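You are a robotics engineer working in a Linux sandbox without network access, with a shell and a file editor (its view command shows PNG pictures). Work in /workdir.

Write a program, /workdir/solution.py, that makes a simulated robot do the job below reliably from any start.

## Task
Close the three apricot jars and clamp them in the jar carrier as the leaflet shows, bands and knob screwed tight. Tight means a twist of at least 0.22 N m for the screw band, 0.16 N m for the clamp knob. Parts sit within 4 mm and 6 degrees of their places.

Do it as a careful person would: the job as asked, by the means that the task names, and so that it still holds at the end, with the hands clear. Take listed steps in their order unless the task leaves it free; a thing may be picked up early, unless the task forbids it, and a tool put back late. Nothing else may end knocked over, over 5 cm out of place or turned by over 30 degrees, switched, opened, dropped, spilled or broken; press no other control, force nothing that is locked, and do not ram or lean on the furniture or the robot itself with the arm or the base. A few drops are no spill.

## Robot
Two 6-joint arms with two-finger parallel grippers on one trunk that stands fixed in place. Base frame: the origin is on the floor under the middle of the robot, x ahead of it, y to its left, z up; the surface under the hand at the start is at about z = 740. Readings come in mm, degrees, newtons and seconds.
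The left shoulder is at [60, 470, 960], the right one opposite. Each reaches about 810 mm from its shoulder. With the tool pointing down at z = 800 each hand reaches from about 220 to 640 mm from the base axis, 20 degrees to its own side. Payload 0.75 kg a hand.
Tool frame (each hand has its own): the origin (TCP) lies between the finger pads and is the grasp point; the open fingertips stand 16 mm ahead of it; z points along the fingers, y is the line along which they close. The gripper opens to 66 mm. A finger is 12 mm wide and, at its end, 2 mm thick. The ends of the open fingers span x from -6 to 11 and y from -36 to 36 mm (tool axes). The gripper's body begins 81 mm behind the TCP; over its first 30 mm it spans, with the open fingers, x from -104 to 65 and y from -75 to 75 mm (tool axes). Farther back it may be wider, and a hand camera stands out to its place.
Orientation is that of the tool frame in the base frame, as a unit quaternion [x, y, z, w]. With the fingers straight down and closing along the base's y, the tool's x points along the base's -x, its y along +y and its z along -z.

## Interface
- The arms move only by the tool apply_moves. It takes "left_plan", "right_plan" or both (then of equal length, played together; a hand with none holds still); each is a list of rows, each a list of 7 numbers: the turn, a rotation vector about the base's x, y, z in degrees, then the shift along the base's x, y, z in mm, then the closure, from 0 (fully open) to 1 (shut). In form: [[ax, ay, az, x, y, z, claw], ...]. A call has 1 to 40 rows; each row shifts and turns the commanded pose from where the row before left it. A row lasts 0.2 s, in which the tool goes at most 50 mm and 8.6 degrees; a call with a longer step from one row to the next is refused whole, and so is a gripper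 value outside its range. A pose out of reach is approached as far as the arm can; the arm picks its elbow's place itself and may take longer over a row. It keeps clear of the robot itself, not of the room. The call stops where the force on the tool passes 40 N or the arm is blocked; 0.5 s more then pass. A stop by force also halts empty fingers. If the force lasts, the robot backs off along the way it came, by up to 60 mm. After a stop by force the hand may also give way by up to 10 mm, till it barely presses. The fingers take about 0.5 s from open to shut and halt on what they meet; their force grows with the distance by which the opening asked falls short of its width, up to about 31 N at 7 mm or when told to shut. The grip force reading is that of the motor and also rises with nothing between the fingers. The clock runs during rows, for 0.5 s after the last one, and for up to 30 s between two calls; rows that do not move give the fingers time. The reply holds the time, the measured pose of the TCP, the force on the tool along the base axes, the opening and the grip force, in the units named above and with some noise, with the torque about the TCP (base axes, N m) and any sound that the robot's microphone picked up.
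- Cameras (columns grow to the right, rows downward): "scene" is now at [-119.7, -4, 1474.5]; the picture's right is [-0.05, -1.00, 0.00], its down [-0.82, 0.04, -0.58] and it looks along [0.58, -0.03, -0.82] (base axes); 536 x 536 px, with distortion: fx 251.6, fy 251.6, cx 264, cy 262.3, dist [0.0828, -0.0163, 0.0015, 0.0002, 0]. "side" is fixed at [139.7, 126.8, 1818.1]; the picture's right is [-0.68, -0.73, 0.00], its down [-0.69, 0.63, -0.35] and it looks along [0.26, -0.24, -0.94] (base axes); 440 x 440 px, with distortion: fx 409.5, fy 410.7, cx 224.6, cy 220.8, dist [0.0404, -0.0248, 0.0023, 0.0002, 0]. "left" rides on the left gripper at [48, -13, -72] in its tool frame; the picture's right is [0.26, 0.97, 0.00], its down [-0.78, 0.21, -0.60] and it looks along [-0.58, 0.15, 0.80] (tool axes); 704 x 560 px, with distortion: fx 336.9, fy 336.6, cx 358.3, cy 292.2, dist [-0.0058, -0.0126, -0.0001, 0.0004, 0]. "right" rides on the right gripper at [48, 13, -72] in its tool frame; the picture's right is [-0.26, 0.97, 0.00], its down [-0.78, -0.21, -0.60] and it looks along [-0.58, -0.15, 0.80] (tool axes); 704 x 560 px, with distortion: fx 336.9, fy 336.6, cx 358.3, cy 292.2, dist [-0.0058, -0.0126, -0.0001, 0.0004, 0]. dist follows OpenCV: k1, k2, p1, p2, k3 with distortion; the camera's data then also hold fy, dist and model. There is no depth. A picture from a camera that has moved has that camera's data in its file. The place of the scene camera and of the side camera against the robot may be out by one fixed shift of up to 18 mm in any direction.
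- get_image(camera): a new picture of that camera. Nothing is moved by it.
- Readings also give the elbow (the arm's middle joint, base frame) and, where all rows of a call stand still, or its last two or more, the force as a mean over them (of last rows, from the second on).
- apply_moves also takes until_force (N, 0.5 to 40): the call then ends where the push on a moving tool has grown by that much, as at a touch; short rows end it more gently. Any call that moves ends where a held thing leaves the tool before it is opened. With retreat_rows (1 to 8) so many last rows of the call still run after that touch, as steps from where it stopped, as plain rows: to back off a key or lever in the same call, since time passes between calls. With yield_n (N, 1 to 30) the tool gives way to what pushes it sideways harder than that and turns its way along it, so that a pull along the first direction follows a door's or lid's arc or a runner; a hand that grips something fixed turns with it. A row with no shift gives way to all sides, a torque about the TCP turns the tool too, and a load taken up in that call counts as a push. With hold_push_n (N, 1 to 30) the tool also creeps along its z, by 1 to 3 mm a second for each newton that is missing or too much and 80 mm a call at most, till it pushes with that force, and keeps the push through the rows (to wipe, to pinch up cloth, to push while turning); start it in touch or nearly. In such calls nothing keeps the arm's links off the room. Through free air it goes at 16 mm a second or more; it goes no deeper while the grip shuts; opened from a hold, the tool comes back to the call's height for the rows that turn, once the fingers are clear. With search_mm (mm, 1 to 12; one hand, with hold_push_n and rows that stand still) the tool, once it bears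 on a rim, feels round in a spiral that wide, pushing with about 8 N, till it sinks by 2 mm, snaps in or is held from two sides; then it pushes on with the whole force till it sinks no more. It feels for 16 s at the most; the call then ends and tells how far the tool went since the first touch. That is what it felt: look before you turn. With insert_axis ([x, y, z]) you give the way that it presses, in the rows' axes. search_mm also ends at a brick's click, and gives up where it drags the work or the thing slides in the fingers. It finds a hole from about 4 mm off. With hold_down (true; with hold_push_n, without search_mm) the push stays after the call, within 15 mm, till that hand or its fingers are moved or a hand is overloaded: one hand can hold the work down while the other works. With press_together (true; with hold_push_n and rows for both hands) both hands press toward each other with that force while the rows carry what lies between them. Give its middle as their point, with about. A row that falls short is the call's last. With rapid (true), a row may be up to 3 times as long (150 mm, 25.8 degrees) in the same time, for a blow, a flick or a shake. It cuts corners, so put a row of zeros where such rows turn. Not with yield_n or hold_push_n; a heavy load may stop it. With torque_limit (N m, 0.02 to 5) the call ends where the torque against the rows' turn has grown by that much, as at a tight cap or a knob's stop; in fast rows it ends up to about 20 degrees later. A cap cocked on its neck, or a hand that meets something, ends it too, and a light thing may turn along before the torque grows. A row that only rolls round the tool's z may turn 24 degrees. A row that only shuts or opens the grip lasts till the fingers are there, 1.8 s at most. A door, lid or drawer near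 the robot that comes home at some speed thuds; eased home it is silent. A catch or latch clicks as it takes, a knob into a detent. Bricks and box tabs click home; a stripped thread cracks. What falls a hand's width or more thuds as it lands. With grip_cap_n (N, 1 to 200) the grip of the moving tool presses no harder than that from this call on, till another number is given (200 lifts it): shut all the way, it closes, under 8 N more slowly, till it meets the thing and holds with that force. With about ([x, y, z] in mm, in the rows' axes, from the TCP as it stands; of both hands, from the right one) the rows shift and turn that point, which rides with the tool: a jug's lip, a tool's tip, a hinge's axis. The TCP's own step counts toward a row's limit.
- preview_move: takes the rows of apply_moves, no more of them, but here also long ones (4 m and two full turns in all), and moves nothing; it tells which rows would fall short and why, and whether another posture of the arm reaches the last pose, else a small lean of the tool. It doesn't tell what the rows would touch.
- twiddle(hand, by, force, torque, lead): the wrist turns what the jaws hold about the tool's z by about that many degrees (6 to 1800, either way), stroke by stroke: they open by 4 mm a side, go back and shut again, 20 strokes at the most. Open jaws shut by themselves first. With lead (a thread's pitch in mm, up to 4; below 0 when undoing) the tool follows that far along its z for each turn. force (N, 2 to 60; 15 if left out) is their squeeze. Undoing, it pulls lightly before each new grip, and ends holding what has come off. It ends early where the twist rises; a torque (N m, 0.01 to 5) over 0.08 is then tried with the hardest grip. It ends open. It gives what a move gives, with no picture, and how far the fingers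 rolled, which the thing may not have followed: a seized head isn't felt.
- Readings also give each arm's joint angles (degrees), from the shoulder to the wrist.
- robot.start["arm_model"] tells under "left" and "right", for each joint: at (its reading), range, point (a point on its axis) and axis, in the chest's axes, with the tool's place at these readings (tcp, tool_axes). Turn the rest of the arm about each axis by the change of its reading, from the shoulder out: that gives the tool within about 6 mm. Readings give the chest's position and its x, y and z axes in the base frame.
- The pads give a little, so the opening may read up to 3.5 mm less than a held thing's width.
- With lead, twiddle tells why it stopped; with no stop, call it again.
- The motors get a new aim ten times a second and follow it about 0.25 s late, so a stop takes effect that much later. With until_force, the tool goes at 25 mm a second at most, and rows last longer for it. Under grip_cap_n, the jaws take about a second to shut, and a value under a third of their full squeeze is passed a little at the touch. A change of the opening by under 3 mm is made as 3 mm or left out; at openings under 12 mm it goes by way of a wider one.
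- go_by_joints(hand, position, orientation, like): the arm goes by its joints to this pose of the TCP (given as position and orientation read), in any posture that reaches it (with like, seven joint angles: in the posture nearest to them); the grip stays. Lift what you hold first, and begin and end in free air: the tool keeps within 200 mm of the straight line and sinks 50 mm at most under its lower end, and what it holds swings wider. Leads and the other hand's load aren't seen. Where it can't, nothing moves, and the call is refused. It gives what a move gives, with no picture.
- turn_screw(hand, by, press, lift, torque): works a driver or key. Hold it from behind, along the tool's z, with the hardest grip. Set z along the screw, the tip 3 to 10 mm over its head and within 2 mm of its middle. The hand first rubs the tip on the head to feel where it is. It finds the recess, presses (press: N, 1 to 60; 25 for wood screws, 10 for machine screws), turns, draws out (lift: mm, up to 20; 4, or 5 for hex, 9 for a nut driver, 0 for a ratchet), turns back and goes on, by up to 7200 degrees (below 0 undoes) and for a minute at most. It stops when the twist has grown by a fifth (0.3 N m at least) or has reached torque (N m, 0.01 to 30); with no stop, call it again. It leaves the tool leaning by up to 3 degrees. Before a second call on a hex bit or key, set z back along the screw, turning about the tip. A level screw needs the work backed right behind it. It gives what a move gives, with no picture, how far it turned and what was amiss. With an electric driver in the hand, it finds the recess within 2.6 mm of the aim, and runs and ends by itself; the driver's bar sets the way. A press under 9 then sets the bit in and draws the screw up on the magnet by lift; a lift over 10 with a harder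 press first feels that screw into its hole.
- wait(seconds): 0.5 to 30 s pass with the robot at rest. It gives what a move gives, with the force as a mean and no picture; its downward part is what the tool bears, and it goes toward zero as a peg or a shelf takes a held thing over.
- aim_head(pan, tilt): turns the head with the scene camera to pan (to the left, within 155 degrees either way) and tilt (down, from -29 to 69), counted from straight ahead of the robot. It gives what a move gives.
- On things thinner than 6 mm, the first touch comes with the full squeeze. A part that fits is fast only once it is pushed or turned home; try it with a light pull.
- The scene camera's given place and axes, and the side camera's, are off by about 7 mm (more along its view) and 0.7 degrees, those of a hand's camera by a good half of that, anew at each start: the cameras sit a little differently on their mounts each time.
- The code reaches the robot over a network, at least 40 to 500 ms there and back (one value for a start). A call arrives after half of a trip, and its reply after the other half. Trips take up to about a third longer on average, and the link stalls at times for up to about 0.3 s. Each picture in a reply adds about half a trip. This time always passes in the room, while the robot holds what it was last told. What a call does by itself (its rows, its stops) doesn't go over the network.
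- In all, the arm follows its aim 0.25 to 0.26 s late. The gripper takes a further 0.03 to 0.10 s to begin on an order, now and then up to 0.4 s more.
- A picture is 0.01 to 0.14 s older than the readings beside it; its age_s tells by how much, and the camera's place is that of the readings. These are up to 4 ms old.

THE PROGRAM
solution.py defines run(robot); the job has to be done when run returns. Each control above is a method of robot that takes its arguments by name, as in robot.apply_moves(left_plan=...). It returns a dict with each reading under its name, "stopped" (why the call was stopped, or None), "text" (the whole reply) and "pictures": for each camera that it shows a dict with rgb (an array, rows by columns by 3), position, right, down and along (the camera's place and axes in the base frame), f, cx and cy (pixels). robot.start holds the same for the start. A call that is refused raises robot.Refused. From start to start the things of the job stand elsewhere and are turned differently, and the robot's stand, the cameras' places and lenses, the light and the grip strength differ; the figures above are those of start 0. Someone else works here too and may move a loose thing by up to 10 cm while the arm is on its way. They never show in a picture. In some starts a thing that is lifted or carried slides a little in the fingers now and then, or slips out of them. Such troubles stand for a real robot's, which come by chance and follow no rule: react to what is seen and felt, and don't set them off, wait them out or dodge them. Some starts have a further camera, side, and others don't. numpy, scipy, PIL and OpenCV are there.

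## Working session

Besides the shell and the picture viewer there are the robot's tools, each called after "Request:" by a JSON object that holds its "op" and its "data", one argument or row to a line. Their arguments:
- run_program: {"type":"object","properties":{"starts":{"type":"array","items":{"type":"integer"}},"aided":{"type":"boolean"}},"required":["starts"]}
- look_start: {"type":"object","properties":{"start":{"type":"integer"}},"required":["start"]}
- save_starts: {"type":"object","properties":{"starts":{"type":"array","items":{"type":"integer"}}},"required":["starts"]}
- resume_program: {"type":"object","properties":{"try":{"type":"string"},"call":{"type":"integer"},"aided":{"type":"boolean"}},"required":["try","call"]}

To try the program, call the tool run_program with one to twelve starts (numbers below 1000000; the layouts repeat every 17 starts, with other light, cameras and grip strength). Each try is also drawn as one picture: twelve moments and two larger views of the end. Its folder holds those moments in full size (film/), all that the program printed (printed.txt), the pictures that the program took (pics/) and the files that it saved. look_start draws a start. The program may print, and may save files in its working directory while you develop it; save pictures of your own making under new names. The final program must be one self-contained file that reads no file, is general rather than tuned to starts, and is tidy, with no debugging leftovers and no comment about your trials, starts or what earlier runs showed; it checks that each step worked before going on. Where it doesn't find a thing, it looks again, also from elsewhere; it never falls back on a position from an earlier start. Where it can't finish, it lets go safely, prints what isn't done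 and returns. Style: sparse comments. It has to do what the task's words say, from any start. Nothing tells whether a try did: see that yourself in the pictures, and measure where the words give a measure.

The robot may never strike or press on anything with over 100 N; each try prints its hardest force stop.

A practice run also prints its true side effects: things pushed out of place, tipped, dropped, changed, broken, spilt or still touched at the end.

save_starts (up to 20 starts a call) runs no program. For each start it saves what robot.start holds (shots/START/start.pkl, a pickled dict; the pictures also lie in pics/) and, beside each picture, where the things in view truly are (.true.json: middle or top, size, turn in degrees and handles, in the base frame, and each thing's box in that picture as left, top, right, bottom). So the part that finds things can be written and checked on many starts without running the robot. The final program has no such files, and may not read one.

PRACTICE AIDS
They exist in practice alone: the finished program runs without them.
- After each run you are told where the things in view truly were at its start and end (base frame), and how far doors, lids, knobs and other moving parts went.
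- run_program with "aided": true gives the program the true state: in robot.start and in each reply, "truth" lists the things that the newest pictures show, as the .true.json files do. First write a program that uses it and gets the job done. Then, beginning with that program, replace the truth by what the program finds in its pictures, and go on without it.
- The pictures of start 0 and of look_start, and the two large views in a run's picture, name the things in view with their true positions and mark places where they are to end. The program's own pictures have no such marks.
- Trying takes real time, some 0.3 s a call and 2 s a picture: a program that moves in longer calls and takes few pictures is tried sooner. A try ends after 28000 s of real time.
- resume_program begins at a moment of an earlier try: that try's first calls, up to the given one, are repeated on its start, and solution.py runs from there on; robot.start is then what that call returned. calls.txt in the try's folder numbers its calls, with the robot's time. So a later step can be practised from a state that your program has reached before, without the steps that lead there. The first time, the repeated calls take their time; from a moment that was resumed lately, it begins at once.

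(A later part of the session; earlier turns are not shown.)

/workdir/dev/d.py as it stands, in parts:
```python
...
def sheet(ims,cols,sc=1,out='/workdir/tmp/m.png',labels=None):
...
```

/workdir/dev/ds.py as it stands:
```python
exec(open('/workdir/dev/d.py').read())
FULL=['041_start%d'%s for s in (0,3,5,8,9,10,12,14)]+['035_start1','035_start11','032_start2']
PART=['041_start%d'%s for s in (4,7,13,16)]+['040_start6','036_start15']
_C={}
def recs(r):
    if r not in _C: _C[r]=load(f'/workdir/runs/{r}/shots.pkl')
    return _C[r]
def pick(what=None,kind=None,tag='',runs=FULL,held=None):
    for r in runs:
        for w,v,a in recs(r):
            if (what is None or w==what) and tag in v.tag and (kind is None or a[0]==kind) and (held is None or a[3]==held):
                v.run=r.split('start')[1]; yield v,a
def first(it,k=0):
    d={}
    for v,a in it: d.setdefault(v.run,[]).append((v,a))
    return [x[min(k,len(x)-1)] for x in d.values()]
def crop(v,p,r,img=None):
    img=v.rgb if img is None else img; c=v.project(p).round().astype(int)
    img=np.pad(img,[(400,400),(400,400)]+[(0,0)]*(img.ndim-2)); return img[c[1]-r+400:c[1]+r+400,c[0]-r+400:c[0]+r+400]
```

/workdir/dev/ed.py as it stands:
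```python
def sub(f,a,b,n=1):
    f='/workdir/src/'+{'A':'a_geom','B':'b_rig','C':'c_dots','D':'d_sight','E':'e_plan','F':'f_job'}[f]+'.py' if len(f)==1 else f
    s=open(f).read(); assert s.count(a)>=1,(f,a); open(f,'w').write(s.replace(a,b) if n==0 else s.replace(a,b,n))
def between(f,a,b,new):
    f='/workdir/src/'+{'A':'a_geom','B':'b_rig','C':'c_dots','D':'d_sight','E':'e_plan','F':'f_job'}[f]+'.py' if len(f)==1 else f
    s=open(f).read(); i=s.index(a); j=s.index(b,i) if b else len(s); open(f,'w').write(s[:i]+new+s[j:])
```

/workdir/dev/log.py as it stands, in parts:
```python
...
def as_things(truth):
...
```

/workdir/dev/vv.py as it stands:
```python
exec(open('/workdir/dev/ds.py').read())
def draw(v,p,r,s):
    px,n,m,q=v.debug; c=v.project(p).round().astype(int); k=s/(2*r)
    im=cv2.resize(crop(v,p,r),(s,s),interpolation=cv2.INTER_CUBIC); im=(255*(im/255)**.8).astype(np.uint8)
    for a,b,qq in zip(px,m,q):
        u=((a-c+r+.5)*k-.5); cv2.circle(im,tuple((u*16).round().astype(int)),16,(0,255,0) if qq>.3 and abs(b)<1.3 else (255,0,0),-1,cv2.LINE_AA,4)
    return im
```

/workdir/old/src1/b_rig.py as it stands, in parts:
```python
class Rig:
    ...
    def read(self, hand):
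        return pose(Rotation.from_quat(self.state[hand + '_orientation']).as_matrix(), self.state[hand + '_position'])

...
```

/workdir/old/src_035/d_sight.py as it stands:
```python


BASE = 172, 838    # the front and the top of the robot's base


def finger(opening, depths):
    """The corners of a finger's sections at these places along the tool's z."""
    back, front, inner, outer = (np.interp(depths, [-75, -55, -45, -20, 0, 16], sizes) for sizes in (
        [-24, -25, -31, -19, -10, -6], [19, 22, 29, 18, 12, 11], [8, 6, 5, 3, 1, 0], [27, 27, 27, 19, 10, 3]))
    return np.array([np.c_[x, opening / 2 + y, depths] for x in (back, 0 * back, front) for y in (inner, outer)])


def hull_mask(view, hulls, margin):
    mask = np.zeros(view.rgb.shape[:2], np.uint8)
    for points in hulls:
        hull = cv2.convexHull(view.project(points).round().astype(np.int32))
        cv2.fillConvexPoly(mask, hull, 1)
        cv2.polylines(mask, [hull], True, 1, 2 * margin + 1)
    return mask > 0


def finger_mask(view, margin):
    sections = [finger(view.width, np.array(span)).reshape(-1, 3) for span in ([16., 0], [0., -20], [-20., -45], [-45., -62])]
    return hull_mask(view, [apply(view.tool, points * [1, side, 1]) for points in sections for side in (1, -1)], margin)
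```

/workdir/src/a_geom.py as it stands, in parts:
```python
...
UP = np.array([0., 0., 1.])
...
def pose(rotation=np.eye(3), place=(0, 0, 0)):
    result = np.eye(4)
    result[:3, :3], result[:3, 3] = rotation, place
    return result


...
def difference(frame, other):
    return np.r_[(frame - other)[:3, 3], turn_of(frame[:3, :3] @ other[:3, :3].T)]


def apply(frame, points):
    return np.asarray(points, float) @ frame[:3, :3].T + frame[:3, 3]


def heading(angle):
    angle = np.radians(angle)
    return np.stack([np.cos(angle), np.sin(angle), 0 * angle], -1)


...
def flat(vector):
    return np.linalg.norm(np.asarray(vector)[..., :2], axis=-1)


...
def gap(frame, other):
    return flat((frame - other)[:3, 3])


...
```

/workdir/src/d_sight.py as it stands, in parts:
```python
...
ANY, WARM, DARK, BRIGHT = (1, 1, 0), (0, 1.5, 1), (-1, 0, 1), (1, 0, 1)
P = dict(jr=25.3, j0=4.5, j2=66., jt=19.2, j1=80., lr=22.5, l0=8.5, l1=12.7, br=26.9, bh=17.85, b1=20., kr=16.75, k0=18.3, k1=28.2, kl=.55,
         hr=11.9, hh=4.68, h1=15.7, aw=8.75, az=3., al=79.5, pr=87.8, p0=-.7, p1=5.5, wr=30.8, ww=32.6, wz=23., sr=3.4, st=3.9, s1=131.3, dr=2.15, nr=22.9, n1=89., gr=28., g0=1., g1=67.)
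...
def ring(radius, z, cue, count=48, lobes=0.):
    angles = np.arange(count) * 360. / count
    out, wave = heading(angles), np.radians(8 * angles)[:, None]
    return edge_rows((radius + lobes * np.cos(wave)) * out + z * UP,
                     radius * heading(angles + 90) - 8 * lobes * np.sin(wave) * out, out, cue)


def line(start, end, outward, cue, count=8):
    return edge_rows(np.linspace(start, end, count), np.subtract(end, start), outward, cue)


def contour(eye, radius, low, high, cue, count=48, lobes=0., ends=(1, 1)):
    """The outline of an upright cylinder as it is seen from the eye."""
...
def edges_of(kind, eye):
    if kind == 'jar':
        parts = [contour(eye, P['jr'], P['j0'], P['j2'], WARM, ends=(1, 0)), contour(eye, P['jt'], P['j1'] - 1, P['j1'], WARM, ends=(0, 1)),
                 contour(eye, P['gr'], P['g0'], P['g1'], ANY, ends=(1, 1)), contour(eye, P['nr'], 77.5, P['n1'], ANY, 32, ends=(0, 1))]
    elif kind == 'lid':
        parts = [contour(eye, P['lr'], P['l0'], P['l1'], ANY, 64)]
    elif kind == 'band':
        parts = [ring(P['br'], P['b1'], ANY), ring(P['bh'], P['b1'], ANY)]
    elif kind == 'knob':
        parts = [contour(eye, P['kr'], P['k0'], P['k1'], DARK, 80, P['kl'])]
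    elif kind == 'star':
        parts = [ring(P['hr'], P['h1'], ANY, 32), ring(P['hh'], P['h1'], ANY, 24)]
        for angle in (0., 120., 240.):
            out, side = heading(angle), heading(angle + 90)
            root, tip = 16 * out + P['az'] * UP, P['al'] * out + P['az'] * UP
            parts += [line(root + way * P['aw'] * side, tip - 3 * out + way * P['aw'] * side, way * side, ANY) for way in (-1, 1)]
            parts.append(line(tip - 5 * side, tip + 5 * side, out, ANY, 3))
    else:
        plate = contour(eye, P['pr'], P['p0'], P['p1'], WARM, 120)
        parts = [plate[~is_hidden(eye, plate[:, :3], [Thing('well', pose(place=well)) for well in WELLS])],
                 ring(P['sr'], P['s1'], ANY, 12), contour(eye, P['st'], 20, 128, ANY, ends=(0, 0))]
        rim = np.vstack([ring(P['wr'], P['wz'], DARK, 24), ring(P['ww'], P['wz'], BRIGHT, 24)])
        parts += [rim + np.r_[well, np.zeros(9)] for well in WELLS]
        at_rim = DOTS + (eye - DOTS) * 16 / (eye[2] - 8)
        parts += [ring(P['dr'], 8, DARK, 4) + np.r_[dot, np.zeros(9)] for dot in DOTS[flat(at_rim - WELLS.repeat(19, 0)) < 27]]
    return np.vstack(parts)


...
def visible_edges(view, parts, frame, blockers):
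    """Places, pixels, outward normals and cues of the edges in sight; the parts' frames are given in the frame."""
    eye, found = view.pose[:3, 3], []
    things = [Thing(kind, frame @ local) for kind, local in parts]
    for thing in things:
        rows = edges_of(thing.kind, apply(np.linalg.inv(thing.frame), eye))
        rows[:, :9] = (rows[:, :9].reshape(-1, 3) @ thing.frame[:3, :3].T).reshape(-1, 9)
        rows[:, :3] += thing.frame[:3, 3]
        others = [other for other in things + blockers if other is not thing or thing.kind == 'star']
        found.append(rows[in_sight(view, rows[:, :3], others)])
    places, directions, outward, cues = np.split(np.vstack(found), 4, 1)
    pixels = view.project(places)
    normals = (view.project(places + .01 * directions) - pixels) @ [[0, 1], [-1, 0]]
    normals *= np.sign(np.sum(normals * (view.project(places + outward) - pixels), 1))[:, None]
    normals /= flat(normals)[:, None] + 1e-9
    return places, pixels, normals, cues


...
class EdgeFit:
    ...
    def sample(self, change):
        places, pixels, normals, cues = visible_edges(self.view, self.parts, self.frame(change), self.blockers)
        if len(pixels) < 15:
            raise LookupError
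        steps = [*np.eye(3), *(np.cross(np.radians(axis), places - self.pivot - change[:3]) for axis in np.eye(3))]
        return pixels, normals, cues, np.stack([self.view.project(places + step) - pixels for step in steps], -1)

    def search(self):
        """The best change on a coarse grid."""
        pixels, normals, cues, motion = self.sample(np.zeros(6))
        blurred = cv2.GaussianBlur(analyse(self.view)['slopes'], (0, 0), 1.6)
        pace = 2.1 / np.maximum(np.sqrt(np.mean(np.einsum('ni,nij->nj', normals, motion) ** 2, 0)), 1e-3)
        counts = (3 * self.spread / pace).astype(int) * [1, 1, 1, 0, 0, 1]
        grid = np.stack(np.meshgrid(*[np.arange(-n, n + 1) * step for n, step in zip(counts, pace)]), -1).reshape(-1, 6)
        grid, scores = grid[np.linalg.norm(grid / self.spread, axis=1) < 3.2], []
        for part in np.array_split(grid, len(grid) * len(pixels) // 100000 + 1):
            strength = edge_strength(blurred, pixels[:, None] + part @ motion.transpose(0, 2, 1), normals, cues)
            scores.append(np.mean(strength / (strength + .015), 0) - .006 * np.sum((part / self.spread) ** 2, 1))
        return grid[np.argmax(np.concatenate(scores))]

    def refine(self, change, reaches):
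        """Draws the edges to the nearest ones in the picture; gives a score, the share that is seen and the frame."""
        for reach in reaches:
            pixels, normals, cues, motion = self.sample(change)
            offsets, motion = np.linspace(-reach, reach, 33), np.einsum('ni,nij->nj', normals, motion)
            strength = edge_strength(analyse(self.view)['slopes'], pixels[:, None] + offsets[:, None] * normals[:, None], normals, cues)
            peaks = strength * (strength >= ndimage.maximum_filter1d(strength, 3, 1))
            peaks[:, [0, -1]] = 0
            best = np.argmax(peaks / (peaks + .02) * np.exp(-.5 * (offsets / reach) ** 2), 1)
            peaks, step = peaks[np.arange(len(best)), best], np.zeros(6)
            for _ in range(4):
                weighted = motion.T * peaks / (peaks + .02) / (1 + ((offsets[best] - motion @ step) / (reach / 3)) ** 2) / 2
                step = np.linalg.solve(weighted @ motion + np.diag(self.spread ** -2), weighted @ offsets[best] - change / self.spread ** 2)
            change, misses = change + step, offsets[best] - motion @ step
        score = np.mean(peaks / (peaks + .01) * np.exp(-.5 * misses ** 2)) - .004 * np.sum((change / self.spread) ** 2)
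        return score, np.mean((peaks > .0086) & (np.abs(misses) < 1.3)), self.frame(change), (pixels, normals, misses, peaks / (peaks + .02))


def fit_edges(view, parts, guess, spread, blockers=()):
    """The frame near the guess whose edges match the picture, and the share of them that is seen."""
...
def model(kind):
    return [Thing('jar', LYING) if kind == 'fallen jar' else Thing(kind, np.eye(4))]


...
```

```bash
cd /workdir; sed -i "s/P\['g1'\], ANY, ends=(1, 1))/P['g1'], ANY, ends=(1, 0))/" src/d_sight.py; cat > tmp/a.py <<'E'
exec(open('/workdir/dev/vv.py').read())
ims=[];L=[]
for s,n in ((4,80),(7,83),(7,85),(16,85),(2,69),(13,68),(17,61),(1,83)):
    for w,v,a in recs('042_start%d'%s):
        if v.n==n and w=='measure':
            f,sp=fit_edges(v,model('jar'),a[1],(*a[2],4)); c=apply(f,60*UP); r=int(337*50/np.linalg.norm(c-v.pose[:3,3]))
            ims.append(draw(v,c,r,380)); L.append('%d %d %.2f'%(s,n,sp)); t=[t for t in as_things(v.truth) if t.kind=='jar' and gap(t.frame,f)<20]; print(s,n,difference(f,a[1]),difference(f,t[0].frame)[:3] if t else '')
sheet(ims,4,1,labels=L)
E
python tmp/a.py
```

```text
4 80 [-5.   0.8 12.3  0.   1.1  0. ] [-2.  -0.1  5.5]
7 83 [-3.6  1.4 12.4 -0.4 -0.1  0. ] [ 0.4 -3.5  8.1]
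7 85 [-2.7  2.2 -3.4 -1.1 -0.7 -0. ] [-1.2 -2.8  0.6]
16 85 [ 0.6  0.5  0.6 -0.2 -0.5 -0. ] [ 7.6 -2.5  1.2]
2 69 [-1.3  0.6 -0.5  0.  -0.   0. ] [ 2.1 -1.5 -0.5]
13 68 [-5.1 -1.6 -3.6  0.  -0.   0. ] [11.  -8.9 -3.6]
17 61 [-1.3  2.8 -0.9  0.   0.   0. ] [-1.9  0.1 -0.9]
1 83 [-2.8 -0.2  4.7 -0.2 -0.1  0. ] [-1.9  3.1 -0.3]
```

View /workdir/tmp/m.png

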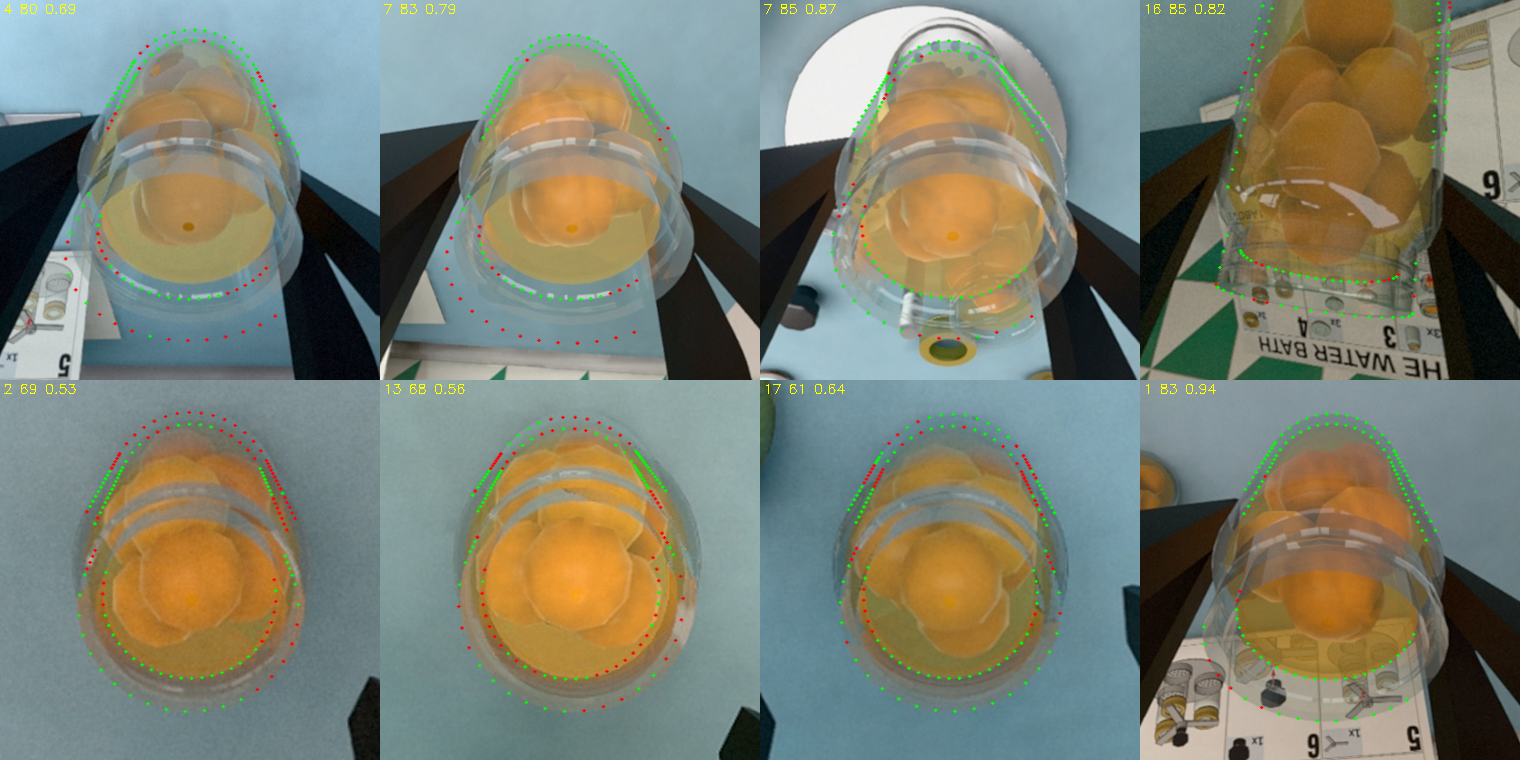

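```bash
cd /workdir; cat > tmp/e.py <<'E'
exec(open('dev/ed.py').read())
sub('D',"radius * heading(angles + 90) - 8 * lobes * np.sin(wave) * out, out, cue)","(radius * heading(angles + 90) - 8 * lobes * np.sin(wave) * out) * 2 * np.pi / count, out, cue)")
sub('D',"np.subtract(end, start), outward, cue)","(end - start) / count, outward, cue)")
sub('D',"    normals /= flat(normals)[:, None] + 1e-9\n    return places, pixels, normals, cues\n","    lengths = flat(normals) + 1e-9\n    return places, pixels, normals / lengths[:, None], cues, lengths\n")
sub('D',"places, pixels, normals, cues = visible_edges","places, pixels, normals, cues, lengths = visible_edges")
sub('D',"        return pixels, normals, cues, np.stack(","        return pixels, normals, cues, lengths / lengths.sum(), np.stack(")
sub('D',"pixels, normals, cues, motion = self.sample","pixels, normals, cues, weights, motion = self.sample",0)
sub('D',"np.mean(strength / (strength + .015), 0)","weights @ (strength / (strength + .015))")
sub('D',"weighted = motion.T * peaks / (peaks + .02) /","weighted = motion.T * weights * len(weights) * peaks / (peaks + .02) /")
sub('D',"np.mean(peaks / (peaks + .01) * np.exp(-.5 * misses ** 2))","weights @ (peaks / (peaks + .01) * np.exp(-.5 * misses ** 2))")
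sub('D',"np.mean((peaks > .0086) & (np.abs(misses) < 1.3))","weights @ ((peaks > .0086) & (np.abs(misses) < 1.3))")
E
python tmp/e.py; python dev/jv.py jar; cp src/d_sight.py tmp/d1.py; python - <<'E'
exec(open('dev/ed.py').read())
sub('D',"contour(eye, P['jt'], P['j1'] - 1, P['j1'], WARM, ends=(0, 1)),","ring(P['jt'], P['j1'], WARM) if eye[2] > 110 else contour(eye, P['jt'], P['j1'] - 1, P['j1'], WARM, ends=(0, 1)),")
E
python dev/jv.py jar
```

```text
jar grab 38 xy [1.7 4.5 7.3] z [-2.4 -0.8  0.1  1.6  2.9] e [53.8 72.2 78.6] [13068  2069  7082]
jar pick 37 xy [1.  3.5 4.4] z [-0.3  0.   0.5  1.6  3.8] e [83.8 87.7 93. ] [16085 11074 16091]
jar offer 62 xy [0.1 0.2 2.2] z [-6.9 -0.1  0.   0.1  0.2] e [81.4 84.7 90.3] [11082  7085  4074]
jar inspect 31 xy [0.8 1.2 1.4] z [-0.5  0.4  1.   1.7  2.2] e [70.9 73.3 80.9] [ 4076 16095 15079]
jar stand 8 xy [0.1 0.1 0.2] z [-0.1 -0.   0.   0.1  0.1] e [82.3 82.5 89. ] [ 1079 16087  1092]
jar grab 38 xy [1.8 4.4 7.4] z [-1.7 -0.9 -0.   1.5  3. ] e [52.7 64.9 69.9] [ 2069  7082 22052]
jar pick 37 xy [1.  3.5 4.5] z [-0.5 -0.1  0.6  1.6  3.3] e [80.1 82.2 87.1] [11080 16091  1096]
jar offer 62 xy [0.1 0.3 2.2] z [-6.9 -0.1  0.   0.1  0.1] e [76.9 80.2 85.4] [ 7085 11082 13063]
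jar inspect 31 xy [0.8 1.2 1.4] z [-2.1 -1.7 -1.1  0.   0.2] e [67.7 72.6 79.4] [11071  4076 15079]
jar stand 8 xy [0.1 0.1 0.2] z [-0.1 -0.1 -0.   0.1  0.1] e [81.7 82.3 87.9] [22027 16087  1092]
```

```bash
cd /workdir; ls; wc -l src/*.py dev/*.py; cat dev/mk.sh
```

```text
dev
old
out.txt
pics
runs
shots
shots.pkl
solution.py
src
start0
tmp
   193 src/a_geom.py
   253 src/b_rig.py
    76 src/c_dots.py
   371 src/d_sight.py
   113 src/e_plan.py
   495 src/f_job.py
    40 dev/b2.py
    43 dev/base.py
    36 dev/coll.py
    42 dev/d.py
    19 dev/ds.py
     6 dev/ed.py
    19 dev/ev.py
    20 dev/jv.py
    19 dev/kin.py
    13 dev/lay.py
     9 dev/lint.py
    68 dev/log.py
    15 dev/mont.py
    32 dev/sp.py
    20 dev/st.py
    15 dev/stub.py
    15 dev/t1.py
    10 dev/t10.py
    23 dev/t2.py
    45 dev/t3.py
    47 dev/t4.py
    15 dev/t5.py
    12 dev/t6.py
    22 dev/t7.py
     8 dev/t8.py
    13 dev/t9.py
     8 dev/tr.py
    24 dev/tune.py
    25 dev/vis.py
     7 dev/vv.py
    24 dev/wrap.py
    56 dev/x1.py
    27 dev/x10.py
     8 dev/x11.py
    36 dev/x12.py
    16 dev/x13.py
    18 dev/x14.py
    14 dev/x2.py
    16 dev/x3.py
    13 dev/x4.py
    26 dev/x5.py
    20 dev/x6.py
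    23 dev/x7.py
    10 dev/x8.py
    11 dev/x9.py
   103 dev/x_common.py
  2612 total
mk() { cat src/[a-f]_*.py "$@" > solution.py; }
res() { r=$(ls -d runs/$(printf %03d $1)_*); printf "\nRESUME = pickle.load(open('/workdir/$r/state_$2.pkl', 'rb')); RESUME['call'] = $2; RESUME['count'] = ${3:-99}\n" >> solution.py; }
```

```bash
cd /workdir; cat src/a_geom.py src/b_rig.py
```

```text
from collections import namedtuple
from functools import lru_cache

import cv2
import numpy as np
from scipy import ndimage
from scipy.optimize import least_squares
from scipy.spatial import cKDTree
from scipy.spatial.transform import Rotation

HANDS = ('left', 'right')
UP = np.array([0., 0., 1.])
TABLE = 740.

# In mm. grip is the TCP's height over the foot; bodies are upright cylinders (radius, height).
Shape = namedtuple('Shape', 'count radius height grip width opening bodies')
SHAPES = {
    'carrier': Shape(1, 88, 132, 120, 7.5, 28, [(88, 24), (5, 132)]),
    'jar': Shape(3, 28, 90, 66, 54.7, 66, [(28, 90)]),
    'fallen jar': Shape(3, 50, 56, 33, 54.7, 66, [(54, 56)]),
    'lid': Shape(3, 22.5, 13, 20, 43.9, 62, [(23, 13)]),
    'band': Shape(3, 27, 20, 20, 52.4, 66, [(27, 20)]),
    'star': Shape(1, 80, 16, 21, 22.3, 42, [(80, 3), (12, 16)]),
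    'knob': Shape(1, 18, 28, 26, 34.3, 54, [(18, 28)]),
}
SEAT = {'jar': 8, 'lid': 92, 'band': 88, 'star': 108, 'knob': 124.5}    # the foot's height in the full carrier
HEAVY = {'carrier': 530, 'jar': 570, 'fallen jar': 570}    # how far an arm is best stretched with them
WELL_OFFSET = 52.
Thing = namedtuple('Thing', 'kind frame')


def turn(vector):
    return Rotation.from_rotvec(vector, degrees=True).as_matrix()


def turn_of(matrix):
    return Rotation.from_matrix(matrix).as_rotvec(degrees=True)


def pose(rotation=np.eye(3), place=(0, 0, 0)):
    result = np.eye(4)
    result[:3, :3], result[:3, 3] = rotation, place
    return result


def shifted(frame, by):
    return pose(frame[:3, :3], frame[:3, 3] + by)


def raised(frame, height):
    return shifted(frame, UP * max(height - frame[2, 3], 0))


def difference(frame, other):
    return np.r_[(frame - other)[:3, 3], turn_of(frame[:3, :3] @ other[:3, :3].T)]


def apply(frame, points):
    return np.asarray(points, float) @ frame[:3, :3].T + frame[:3, 3]


def heading(angle):
    angle = np.radians(angle)
    return np.stack([np.cos(angle), np.sin(angle), 0 * angle], -1)


def box(*spans, step=6):
    grids = [np.linspace(low, high, int(np.ceil((high - low) / step)) + 1) for low, high in spans]
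    return np.stack(np.meshgrid(*grids), -1).reshape(-1, 3)


def bearing(vector):
    return np.degrees(np.arctan2(vector[1], vector[0]))


def wrap(angle, period=360.):
    return (angle + period / 2) % period - period / 2


def flat(vector):
    return np.linalg.norm(np.asarray(vector)[..., :2], axis=-1)


def upright(place, yaw=0.):
    return pose(turn(UP * yaw), place)


def yaw_of(frame):
    return bearing(frame[:3, 0])


def tilt_of(frame):
    return np.degrees(np.arccos(min(frame[2, 2], 1)))


def gap(frame, other):
    return flat((frame - other)[:3, 3])


def downward(yaw, lean=0.):
    """Tool axes with the camera looking toward yaw and the fingers leaning that way."""
    return turn(UP * yaw) @ turn([0, 180 - lean, 0])


def carry_height(kind=None):
    return TABLE + {'carrier': 235, 'jar': 218}.get(kind, 190)


class Arm:
    """An arm's kinematics, with joint angles counted about +z and +y, and its calibrated errors."""

    def __init__(self, start, side):
        model = start['arm_model'][side]
        self.joints = [j for j, axis in enumerate(model['axis']) if any(axis)]
        at, limits, points, axes = (np.array(model[key], float)[self.joints] for key in ('at', 'range', 'point', 'axis'))
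        self.signs = np.where([1, 0, 0, 1, 0, 1], np.sign(axes[0, 2]), 1)
        self.low, self.high = limits.T + np.outer([1, -1], [7, 1, 5, 7, 3, 7])
        self.shoulder = points[1] + start['chest position']
        upper = points[2] - points[1]
        self.kink = bearing([upper[2], upper @ heading(at[0] * self.signs[0])]) - at[1]
        self.upper, self.fore, self.hand = np.linalg.norm([upper, points[4] - points[2], model['tcp'] - points[4]], axis=1)
        read = pose(Rotation.from_quat(start[side + '_orientation']).as_matrix(), start[side + '_position'])
        self.mount = np.linalg.inv(read) @ camera_pose(start['pictures'][side])
        self.error = np.zeros(12)

    def tool(self, angles):
        swing, lift, bend = angles[:3]
        forearm = Rotation.from_euler('ZY', [swing, lift + bend], degrees=True)
        axes = (forearm * Rotation.from_euler('ZYZ', angles[3:], degrees=True)).as_matrix()
        slope = np.radians(lift + self.kink)
        elbow = self.shoulder + self.upper * (np.sin(slope) * heading(swing) + np.cos(slope) * UP)
        return pose(axes, elbow + self.fore * forearm.apply(UP) + self.hand * axes[:, 2])

    def jacobian(self, angles):
        """The tool's shift and turn for a degree of each joint."""
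        tool = self.tool(angles)
        return np.array([difference(self.tool(angles + nudge), tool) for nudge in .01 * np.eye(6)]).T / .01

    def stretch(self, goal):
        return np.linalg.norm(goal[:3, 3] - self.hand * goal[:3, 2] - self.shoulder)

    def solve(self, goal, like=np.zeros(6)):
        wrist, span = goal[:3, 3] - self.hand * goal[:3, 2] - self.shoulder, self.stretch(goal)
        swing, slope = bearing(wrist), bearing([wrist[2], flat(wrist)])
        above, below = (np.degrees(np.arccos(np.clip((near ** 2 + span ** 2 - far ** 2) / (2 * near * span), -1, 1)))
                        for near, far in ((self.upper, self.fore), (self.fore, self.upper)))
        local = Rotation.from_euler('ZY', [swing, slope + below], degrees=True).as_matrix().T @ goal[:3, :3]
        twist = like[3] + wrap(bearing(local[:, 2]) - like[3], 180)
        local = turn(-UP * twist) @ local
        return np.array([swing, slope - above - self.kink, above + below + self.kink, twist,
                         bearing([local[2, 2], local[0, 2]]), bearing([local[1, 1], local[1, 0]])])

    def reaches(self, goal, like=np.zeros(6), limit=590):
        angles = self.solve(goal, like)
        return self.stretch(goal) < limit and np.all((self.low < angles) & (angles < self.high))

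    def camera(self, angles, read, error=None):
        """The true pose of the hand's camera, from the pose that is read."""
        error = self.error if error is None else error
        bend = self.tool(angles + error[:6]) @ np.linalg.inv(self.tool(angles))
        return bend @ read @ pose(turn(error[6:9]), error[9:])


def camera_pose(picture):
    axes = np.array([picture['right'], picture['down'], picture['along']], float).T
    return pose(Rotation.from_matrix(axes).as_matrix(), picture['position'])


class View:
    """A picture with its lens and the pose of its camera."""

    def __init__(self, picture):
        self.rgb = np.asarray(picture['rgb'])
        self.read = self.pose = camera_pose(picture)
        self.lens = np.array([[picture['f'], 0, picture['cx']],
                              [0, picture.get('fy', picture['f']), picture['cy']], [0, 0, 1.]])
        self.dist = np.array(picture.get('dist', np.zeros(5)), float)

    def project(self, points, frame=None):
        frame = self.pose if frame is None else frame
        local = (np.asarray(points, float) - frame[:3, 3]) @ frame[:3, :3]
        x, y = np.moveaxis(np.clip(local[..., :2] / np.maximum(local[..., 2:], 1), -1.6, 1.6), -1, 0)
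        k1, k2, p1, p2, k3 = self.dist
        r = x * x + y * y
        gain = 1 + r * (k1 + r * (k2 + r * k3))
        bent = np.stack([x * gain + 2 * p1 * x * y + p2 * (r + 2 * x * x),
                         y * gain + 2 * p2 * x * y + p1 * (r + 2 * y * y)], -1)
        return bent * np.diag(self.lens)[:2] + self.lens[:2, 2]

    def on_plane(self, pixels, z):
        rays = cv2.undistortPoints(np.asarray(pixels, float).reshape(-1, 1, 2), self.lens, self.dist)[:, 0]
        rays = np.c_[rays, np.ones(len(rays))] @ self.pose[:3, :3].T
        return self.pose[:3, 3] + rays * ((z - self.pose[2, 3]) / np.minimum(rays[:, 2:], -1e-3))


STIFFNESS = np.array([.75, 4.6, 4., 1.36, .65, .18])    # N m a degree
ROLL = np.eye(6)[5]


class Trouble(Exception):
    """A step did not work."""


class Stopped(Trouble):
    """A move ended early."""


class Link:
    """The robot and its newest readings."""

    def __init__(self, robot):
        self.robot, self.state = robot, robot.start

    def call(self, name, **arguments):
        try:
            self.state = getattr(self.robot, name)(**arguments)
        except self.robot.Refused as refusal:
            raise Trouble(f'{name} was refused: {refusal}') from None
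        return self.state

    def look(self, camera):
        return View(self.robot.get_image(camera=camera)['pictures'][camera])


class Hand:
    """An arm that is moved and read in true coordinates.

    Its soft joints come to rest short of their command, by an amount that depends on the way
    they last turned. The command is tracked here and leads each joint by that amount.
    """

    def __init__(self, link, side):
        self.link, self.side = link, side
        self.arm = Arm(link.state, side)
        self.claw = 0.
        self.command = self.angles
        self.sag = np.zeros(6)
        self.load = None    # the thing held, with its frame in the tool's
        self.parked, self.unsure = False, False

    def reading(self, name):
        return np.array(self.link.state[f'{self.side}_{name}'])

    @property
    def angles(self):
        read = pose(Rotation.from_quat(self.reading('orientation')).as_matrix(), self.reading('position'))
        angles = self.reading('joint angles')[self.arm.joints] * self.arm.signs
        weighted = np.r_[self.arm.jacobian(angles), np.eye(6)]
        return angles + np.linalg.lstsq(weighted, np.r_[difference(read, self.arm.tool(angles)), np.zeros(6)], rcond=None)[0]

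    @property
    def tool(self):
        return self.arm.tool(self.angles + self.arm.error[:6])

    @property
    def width(self):
        return float(self.reading('gripper_width'))

    @property
    def twist(self):
        return -float(self.reading('moment') @ self.tool[:3, 2])

    @property
    def speed(self):
        return 35. if not self.load else 15. if self.load.kind == 'carrier' else 25.

    def look(self):
        view, arm = self.link.look(self.side), self.arm
        view.side, view.width = self.side, self.width
        view.angles = self.reading('joint angles')[arm.joints] * arm.signs
        return self.placed(view)

    def placed(self, view):
        """The view with the true poses of its camera and the tool."""
        arm = self.arm
        view.pose = arm.camera(view.angles, view.read)
        view.tool = view.pose @ np.linalg.inv(arm.mount @ pose(turn(arm.error[6:9]), arm.error[9:]))
        return view

    def lag(self, angles, way):
        """How far the command leads joints that turn down (-1), stand (0) or turn up (1)."""
        lever = np.sin(np.radians([angles[1] + self.arm.kink, angles[1] + angles[2]])) @ [.76, .52]
        middle = np.array([0, -.1 - 1.08 * lever, -.47, 0, 0, 0]) + self.sag
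        return middle + way * np.array([.12, .1 + .78 * lever, .39, .18, .17, .19])

    def learn(self, rates, wanted):
        self.sag = np.clip(self.sag + rates * np.clip(wanted - self.angles, -.8, .8), -1.2, 1.2)

    def send(self, commands, rest=1, **options):
        rows, last = [], self.arm.tool(self.command)
        for command in commands:
            aim = self.arm.tool(command)
            step = np.r_[turn_of(aim[:3, :3] @ last[:3, :3].T), (aim - last)[:3, 3]]
            count = int(max(np.linalg.norm(step[:3]) / 8.4, np.linalg.norm(step[3:]) / 48)) + 1
            rows += [[*map(float, step / count), self.claw]] * count
            last, self.command = aim, command
        rows += [[0.] * 6 + [self.claw]] * rest
        self.parked = False
        for first in range(0, len(rows), 40):
            reply = self.link.call('apply_moves', **{self.side + '_plan': rows[first:first + 40]}, **options)
            if reply['stopped'] or 'out of reach' in reply['text']:
                self.command = self.angles + self.lag(self.angles, 0) + ROLL * self.twist / STIFFNESS
                self.unsure = True
                if not reply['stopped']:
                    log('short', reply['text'].split('out of reach')[1][:150].split('\n')[0])
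                    return
                raise Stopped(f'the {self.side} arm was {reply["stopped"].split(";")[0]}')

    def path(self, start, goal, speed):
        """True joint angles along an arc about the shoulder, with a gentle start and end."""
        arm = self.arm
        end = arm.solve(goal, start)
        ends = np.array([arm.tool(start)[:3, 3], goal[:3, 3]]) - arm.shoulder
        polar = np.c_[bearing(ends.T), flat(ends), ends[:, 2]]
        count = int(max(np.linalg.norm(ends[1] - ends[0]) / speed, np.abs(end - start).max() / 6)) + 1
        for part in np.arange(1, count + 1) / count:
            part = (part + part * part * (3 - 2 * part)) / 2
            like, (azimuth, radius, height) = start + part * (end - start), polar[0] + part * (polar[1] - polar[0])
            between = pose(arm.tool(like)[:3, :3], arm.shoulder + radius * heading(azimuth) + height * UP)
            yield arm.solve(between, like) if arm.stretch(between) < 597 else like

    def move(self, *goals, speed=35., free=True):
        offsets, commands, way = self.arm.error[:6], [], np.zeros(6)
        last = self.angles + offsets
        for goal in goals:
            if not self.arm.reaches(goal, last, 599):
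                raise Trouble(f'the {self.side} arm does not reach {goal[:3, 3].round()}')
            for angles in self.path(last, goal, speed):
                way = np.where(np.abs(angles - last) > .03, np.sign(angles - last), way)
                commands.append(angles - offsets + self.lag(angles, way))
                last = angles
        self.send(commands)
        if free:
            self.learn(.5 * np.abs(way), last - offsets)

    def nudge(self, goal, free=True):
        """A small step; shoulder and elbow, which stick, are left standing where the other joints will do."""
        start = self.angles
        angles = start + self.arm.error[:6]
        weights = np.array([1, 1, .5, 1.2, 1.2, .5])
        jacobian = weights[:, None] * self.arm.jacobian(angles)
        miss, options = weights * difference(goal, self.arm.tool(angles)), []
        for shoulder, elbow in ((0, 0), (1, 0), (1, 1)):
            step = np.linalg.lstsq(jacobian * [1, shoulder, elbow, 1, 1, 1], miss, rcond=None)[0]
            options.append((np.sum((jacobian @ step - miss) ** 2) + .3 * shoulder + .5 * elbow, list(step)))
        step = np.array(min(options)[1])
        way = np.sign(step) * (np.abs(step) > .03)
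        self.send([start + part * step + self.lag(angles, way) for part in (.1, .4, .7, 1)])
        if free:
            self.learn(.25 * np.abs(way), start + step)

    def miss(self, goal):
        return difference(goal, self.tool)

    def settle(self, goal, side=.5, height=1.5, angle=.7):
        for count in range(12):
            miss = self.miss(goal)
            if flat(miss) < side and abs(miss[2]) < height and np.linalg.norm(miss[3:]) < angle:
                return
            if np.abs(miss).max() < 6:
                self.nudge(goal)
            elif count < 4:
                self.move(goal, speed=12.)
        if np.abs(self.miss(goal)).max() > 4:
            raise Trouble(f'the {self.side} hand does not get to its place')

    def lower(self, goal):
        """Small steps down until the goal or a touch; tells how high above the goal it ended."""
        stalls = 0
        while stalls < 2 and (height := -self.miss(goal)[2]) > .7:
            try:
                self.nudge(shifted(goal, UP * (max(height - 3.5, -1) - 2.5 * stalls)), free=False)
            except Stopped:
                if self.width < SHAPES[self.load.kind].width - 4:
                    raise
            stalls = stalls + 1 if height + self.miss(goal)[2] < .7 else 0
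        return -self.miss(goal)[2]

    def wiggle(self):
        start = self.bearing_down(4)
        self.send([start + ROLL * angle for angle in (0, 6, 0, -6, 0)])

    def highest(self, goal, height):
        """The goal raised to the height, or as near to it as the arm reaches."""
        while height > goal[2, 3] and not self.arm.reaches(raised(goal, height), self.angles, 596):
            height -= 3
        return raised(goal, height)

    def rise(self):
        height = carry_height(self.load and self.load.kind)
        if self.tool[2, 3] < height - 15:
            top = self.highest(self.tool, height)
            self.move(self.highest(self.tool, min(self.tool[2, 3] + 25, height)), top, speed=self.speed * .7)
        if self.unsure:
            self.jump(shifted(self.tool, 3 * UP), self.angles)

    def travel(self, goal):
        """Up, across and down to the goal."""
        self.rise()
        self.move(self.highest(goal, carry_height(self.load and self.load.kind)), goal, speed=self.speed)

    def park(self):
        if not self.parked:
            self.rise()
            self.jump(pose(downward(0), [290, .92 * self.arm.shoulder[1], TABLE + 270]))
            self.parked = True

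    def jump(self, goal, like=np.zeros(6), halvings=2):
        """Goes by the joints, which also tells what the command is."""
        angles = self.arm.solve(goal, like) - self.arm.error[:6]
        self.sag[:] = 0
        command = angles + self.lag(angles, np.sign(angles - self.angles) * (np.abs(angles - self.angles) > .1))
        aim = self.arm.tool(command)
        try:
            self.link.call('go_by_joints', hand=self.side, position=aim[:3, 3].tolist(),
                           orientation=Rotation.from_matrix(aim[:3, :3]).as_quat().tolist(),
                           like=np.insert(command * self.arm.signs, 2, 0).tolist())
        except Trouble:
            if not halvings:
                raise
            log('halving')
            halfway = (self.angles + angles) / 2
            self.jump(raised(self.arm.tool(halfway), max(goal[2, 3], self.tool[2, 3])), halfway, halvings - 1)
            return self.jump(goal, like, halvings - 1)
        self.command, self.parked, self.unsure = command, False, False

    def bearing_down(self, force):
        """The command that holds the arm where it is and pushes straight down."""
        angles = self.angles
        torques = -force * np.degrees(self.arm.jacobian(angles)[2]) / 1000
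        return angles + torques / STIFFNESS + self.lag(angles, np.sign(torques) * (np.abs(torques) > .1))

    def roll(self, angle, start, step=8., **options):
        count = int(abs(angle) / step) + 1
        self.send([start + ROLL * angle * (k + 1) / count for k in range(count)], **options)

    def grip(self, opening=0.):
        self.claw = float(np.clip(1 - opening / 66, 0, 1))
        self.send([], rest=4)
        return self.width

    def release(self, opening):
        """Takes the strain off the arm, so that it does not spring away, and opens."""
        self.send([self.bearing_down(0)])
        self.load = None
        self.grip(opening)
```

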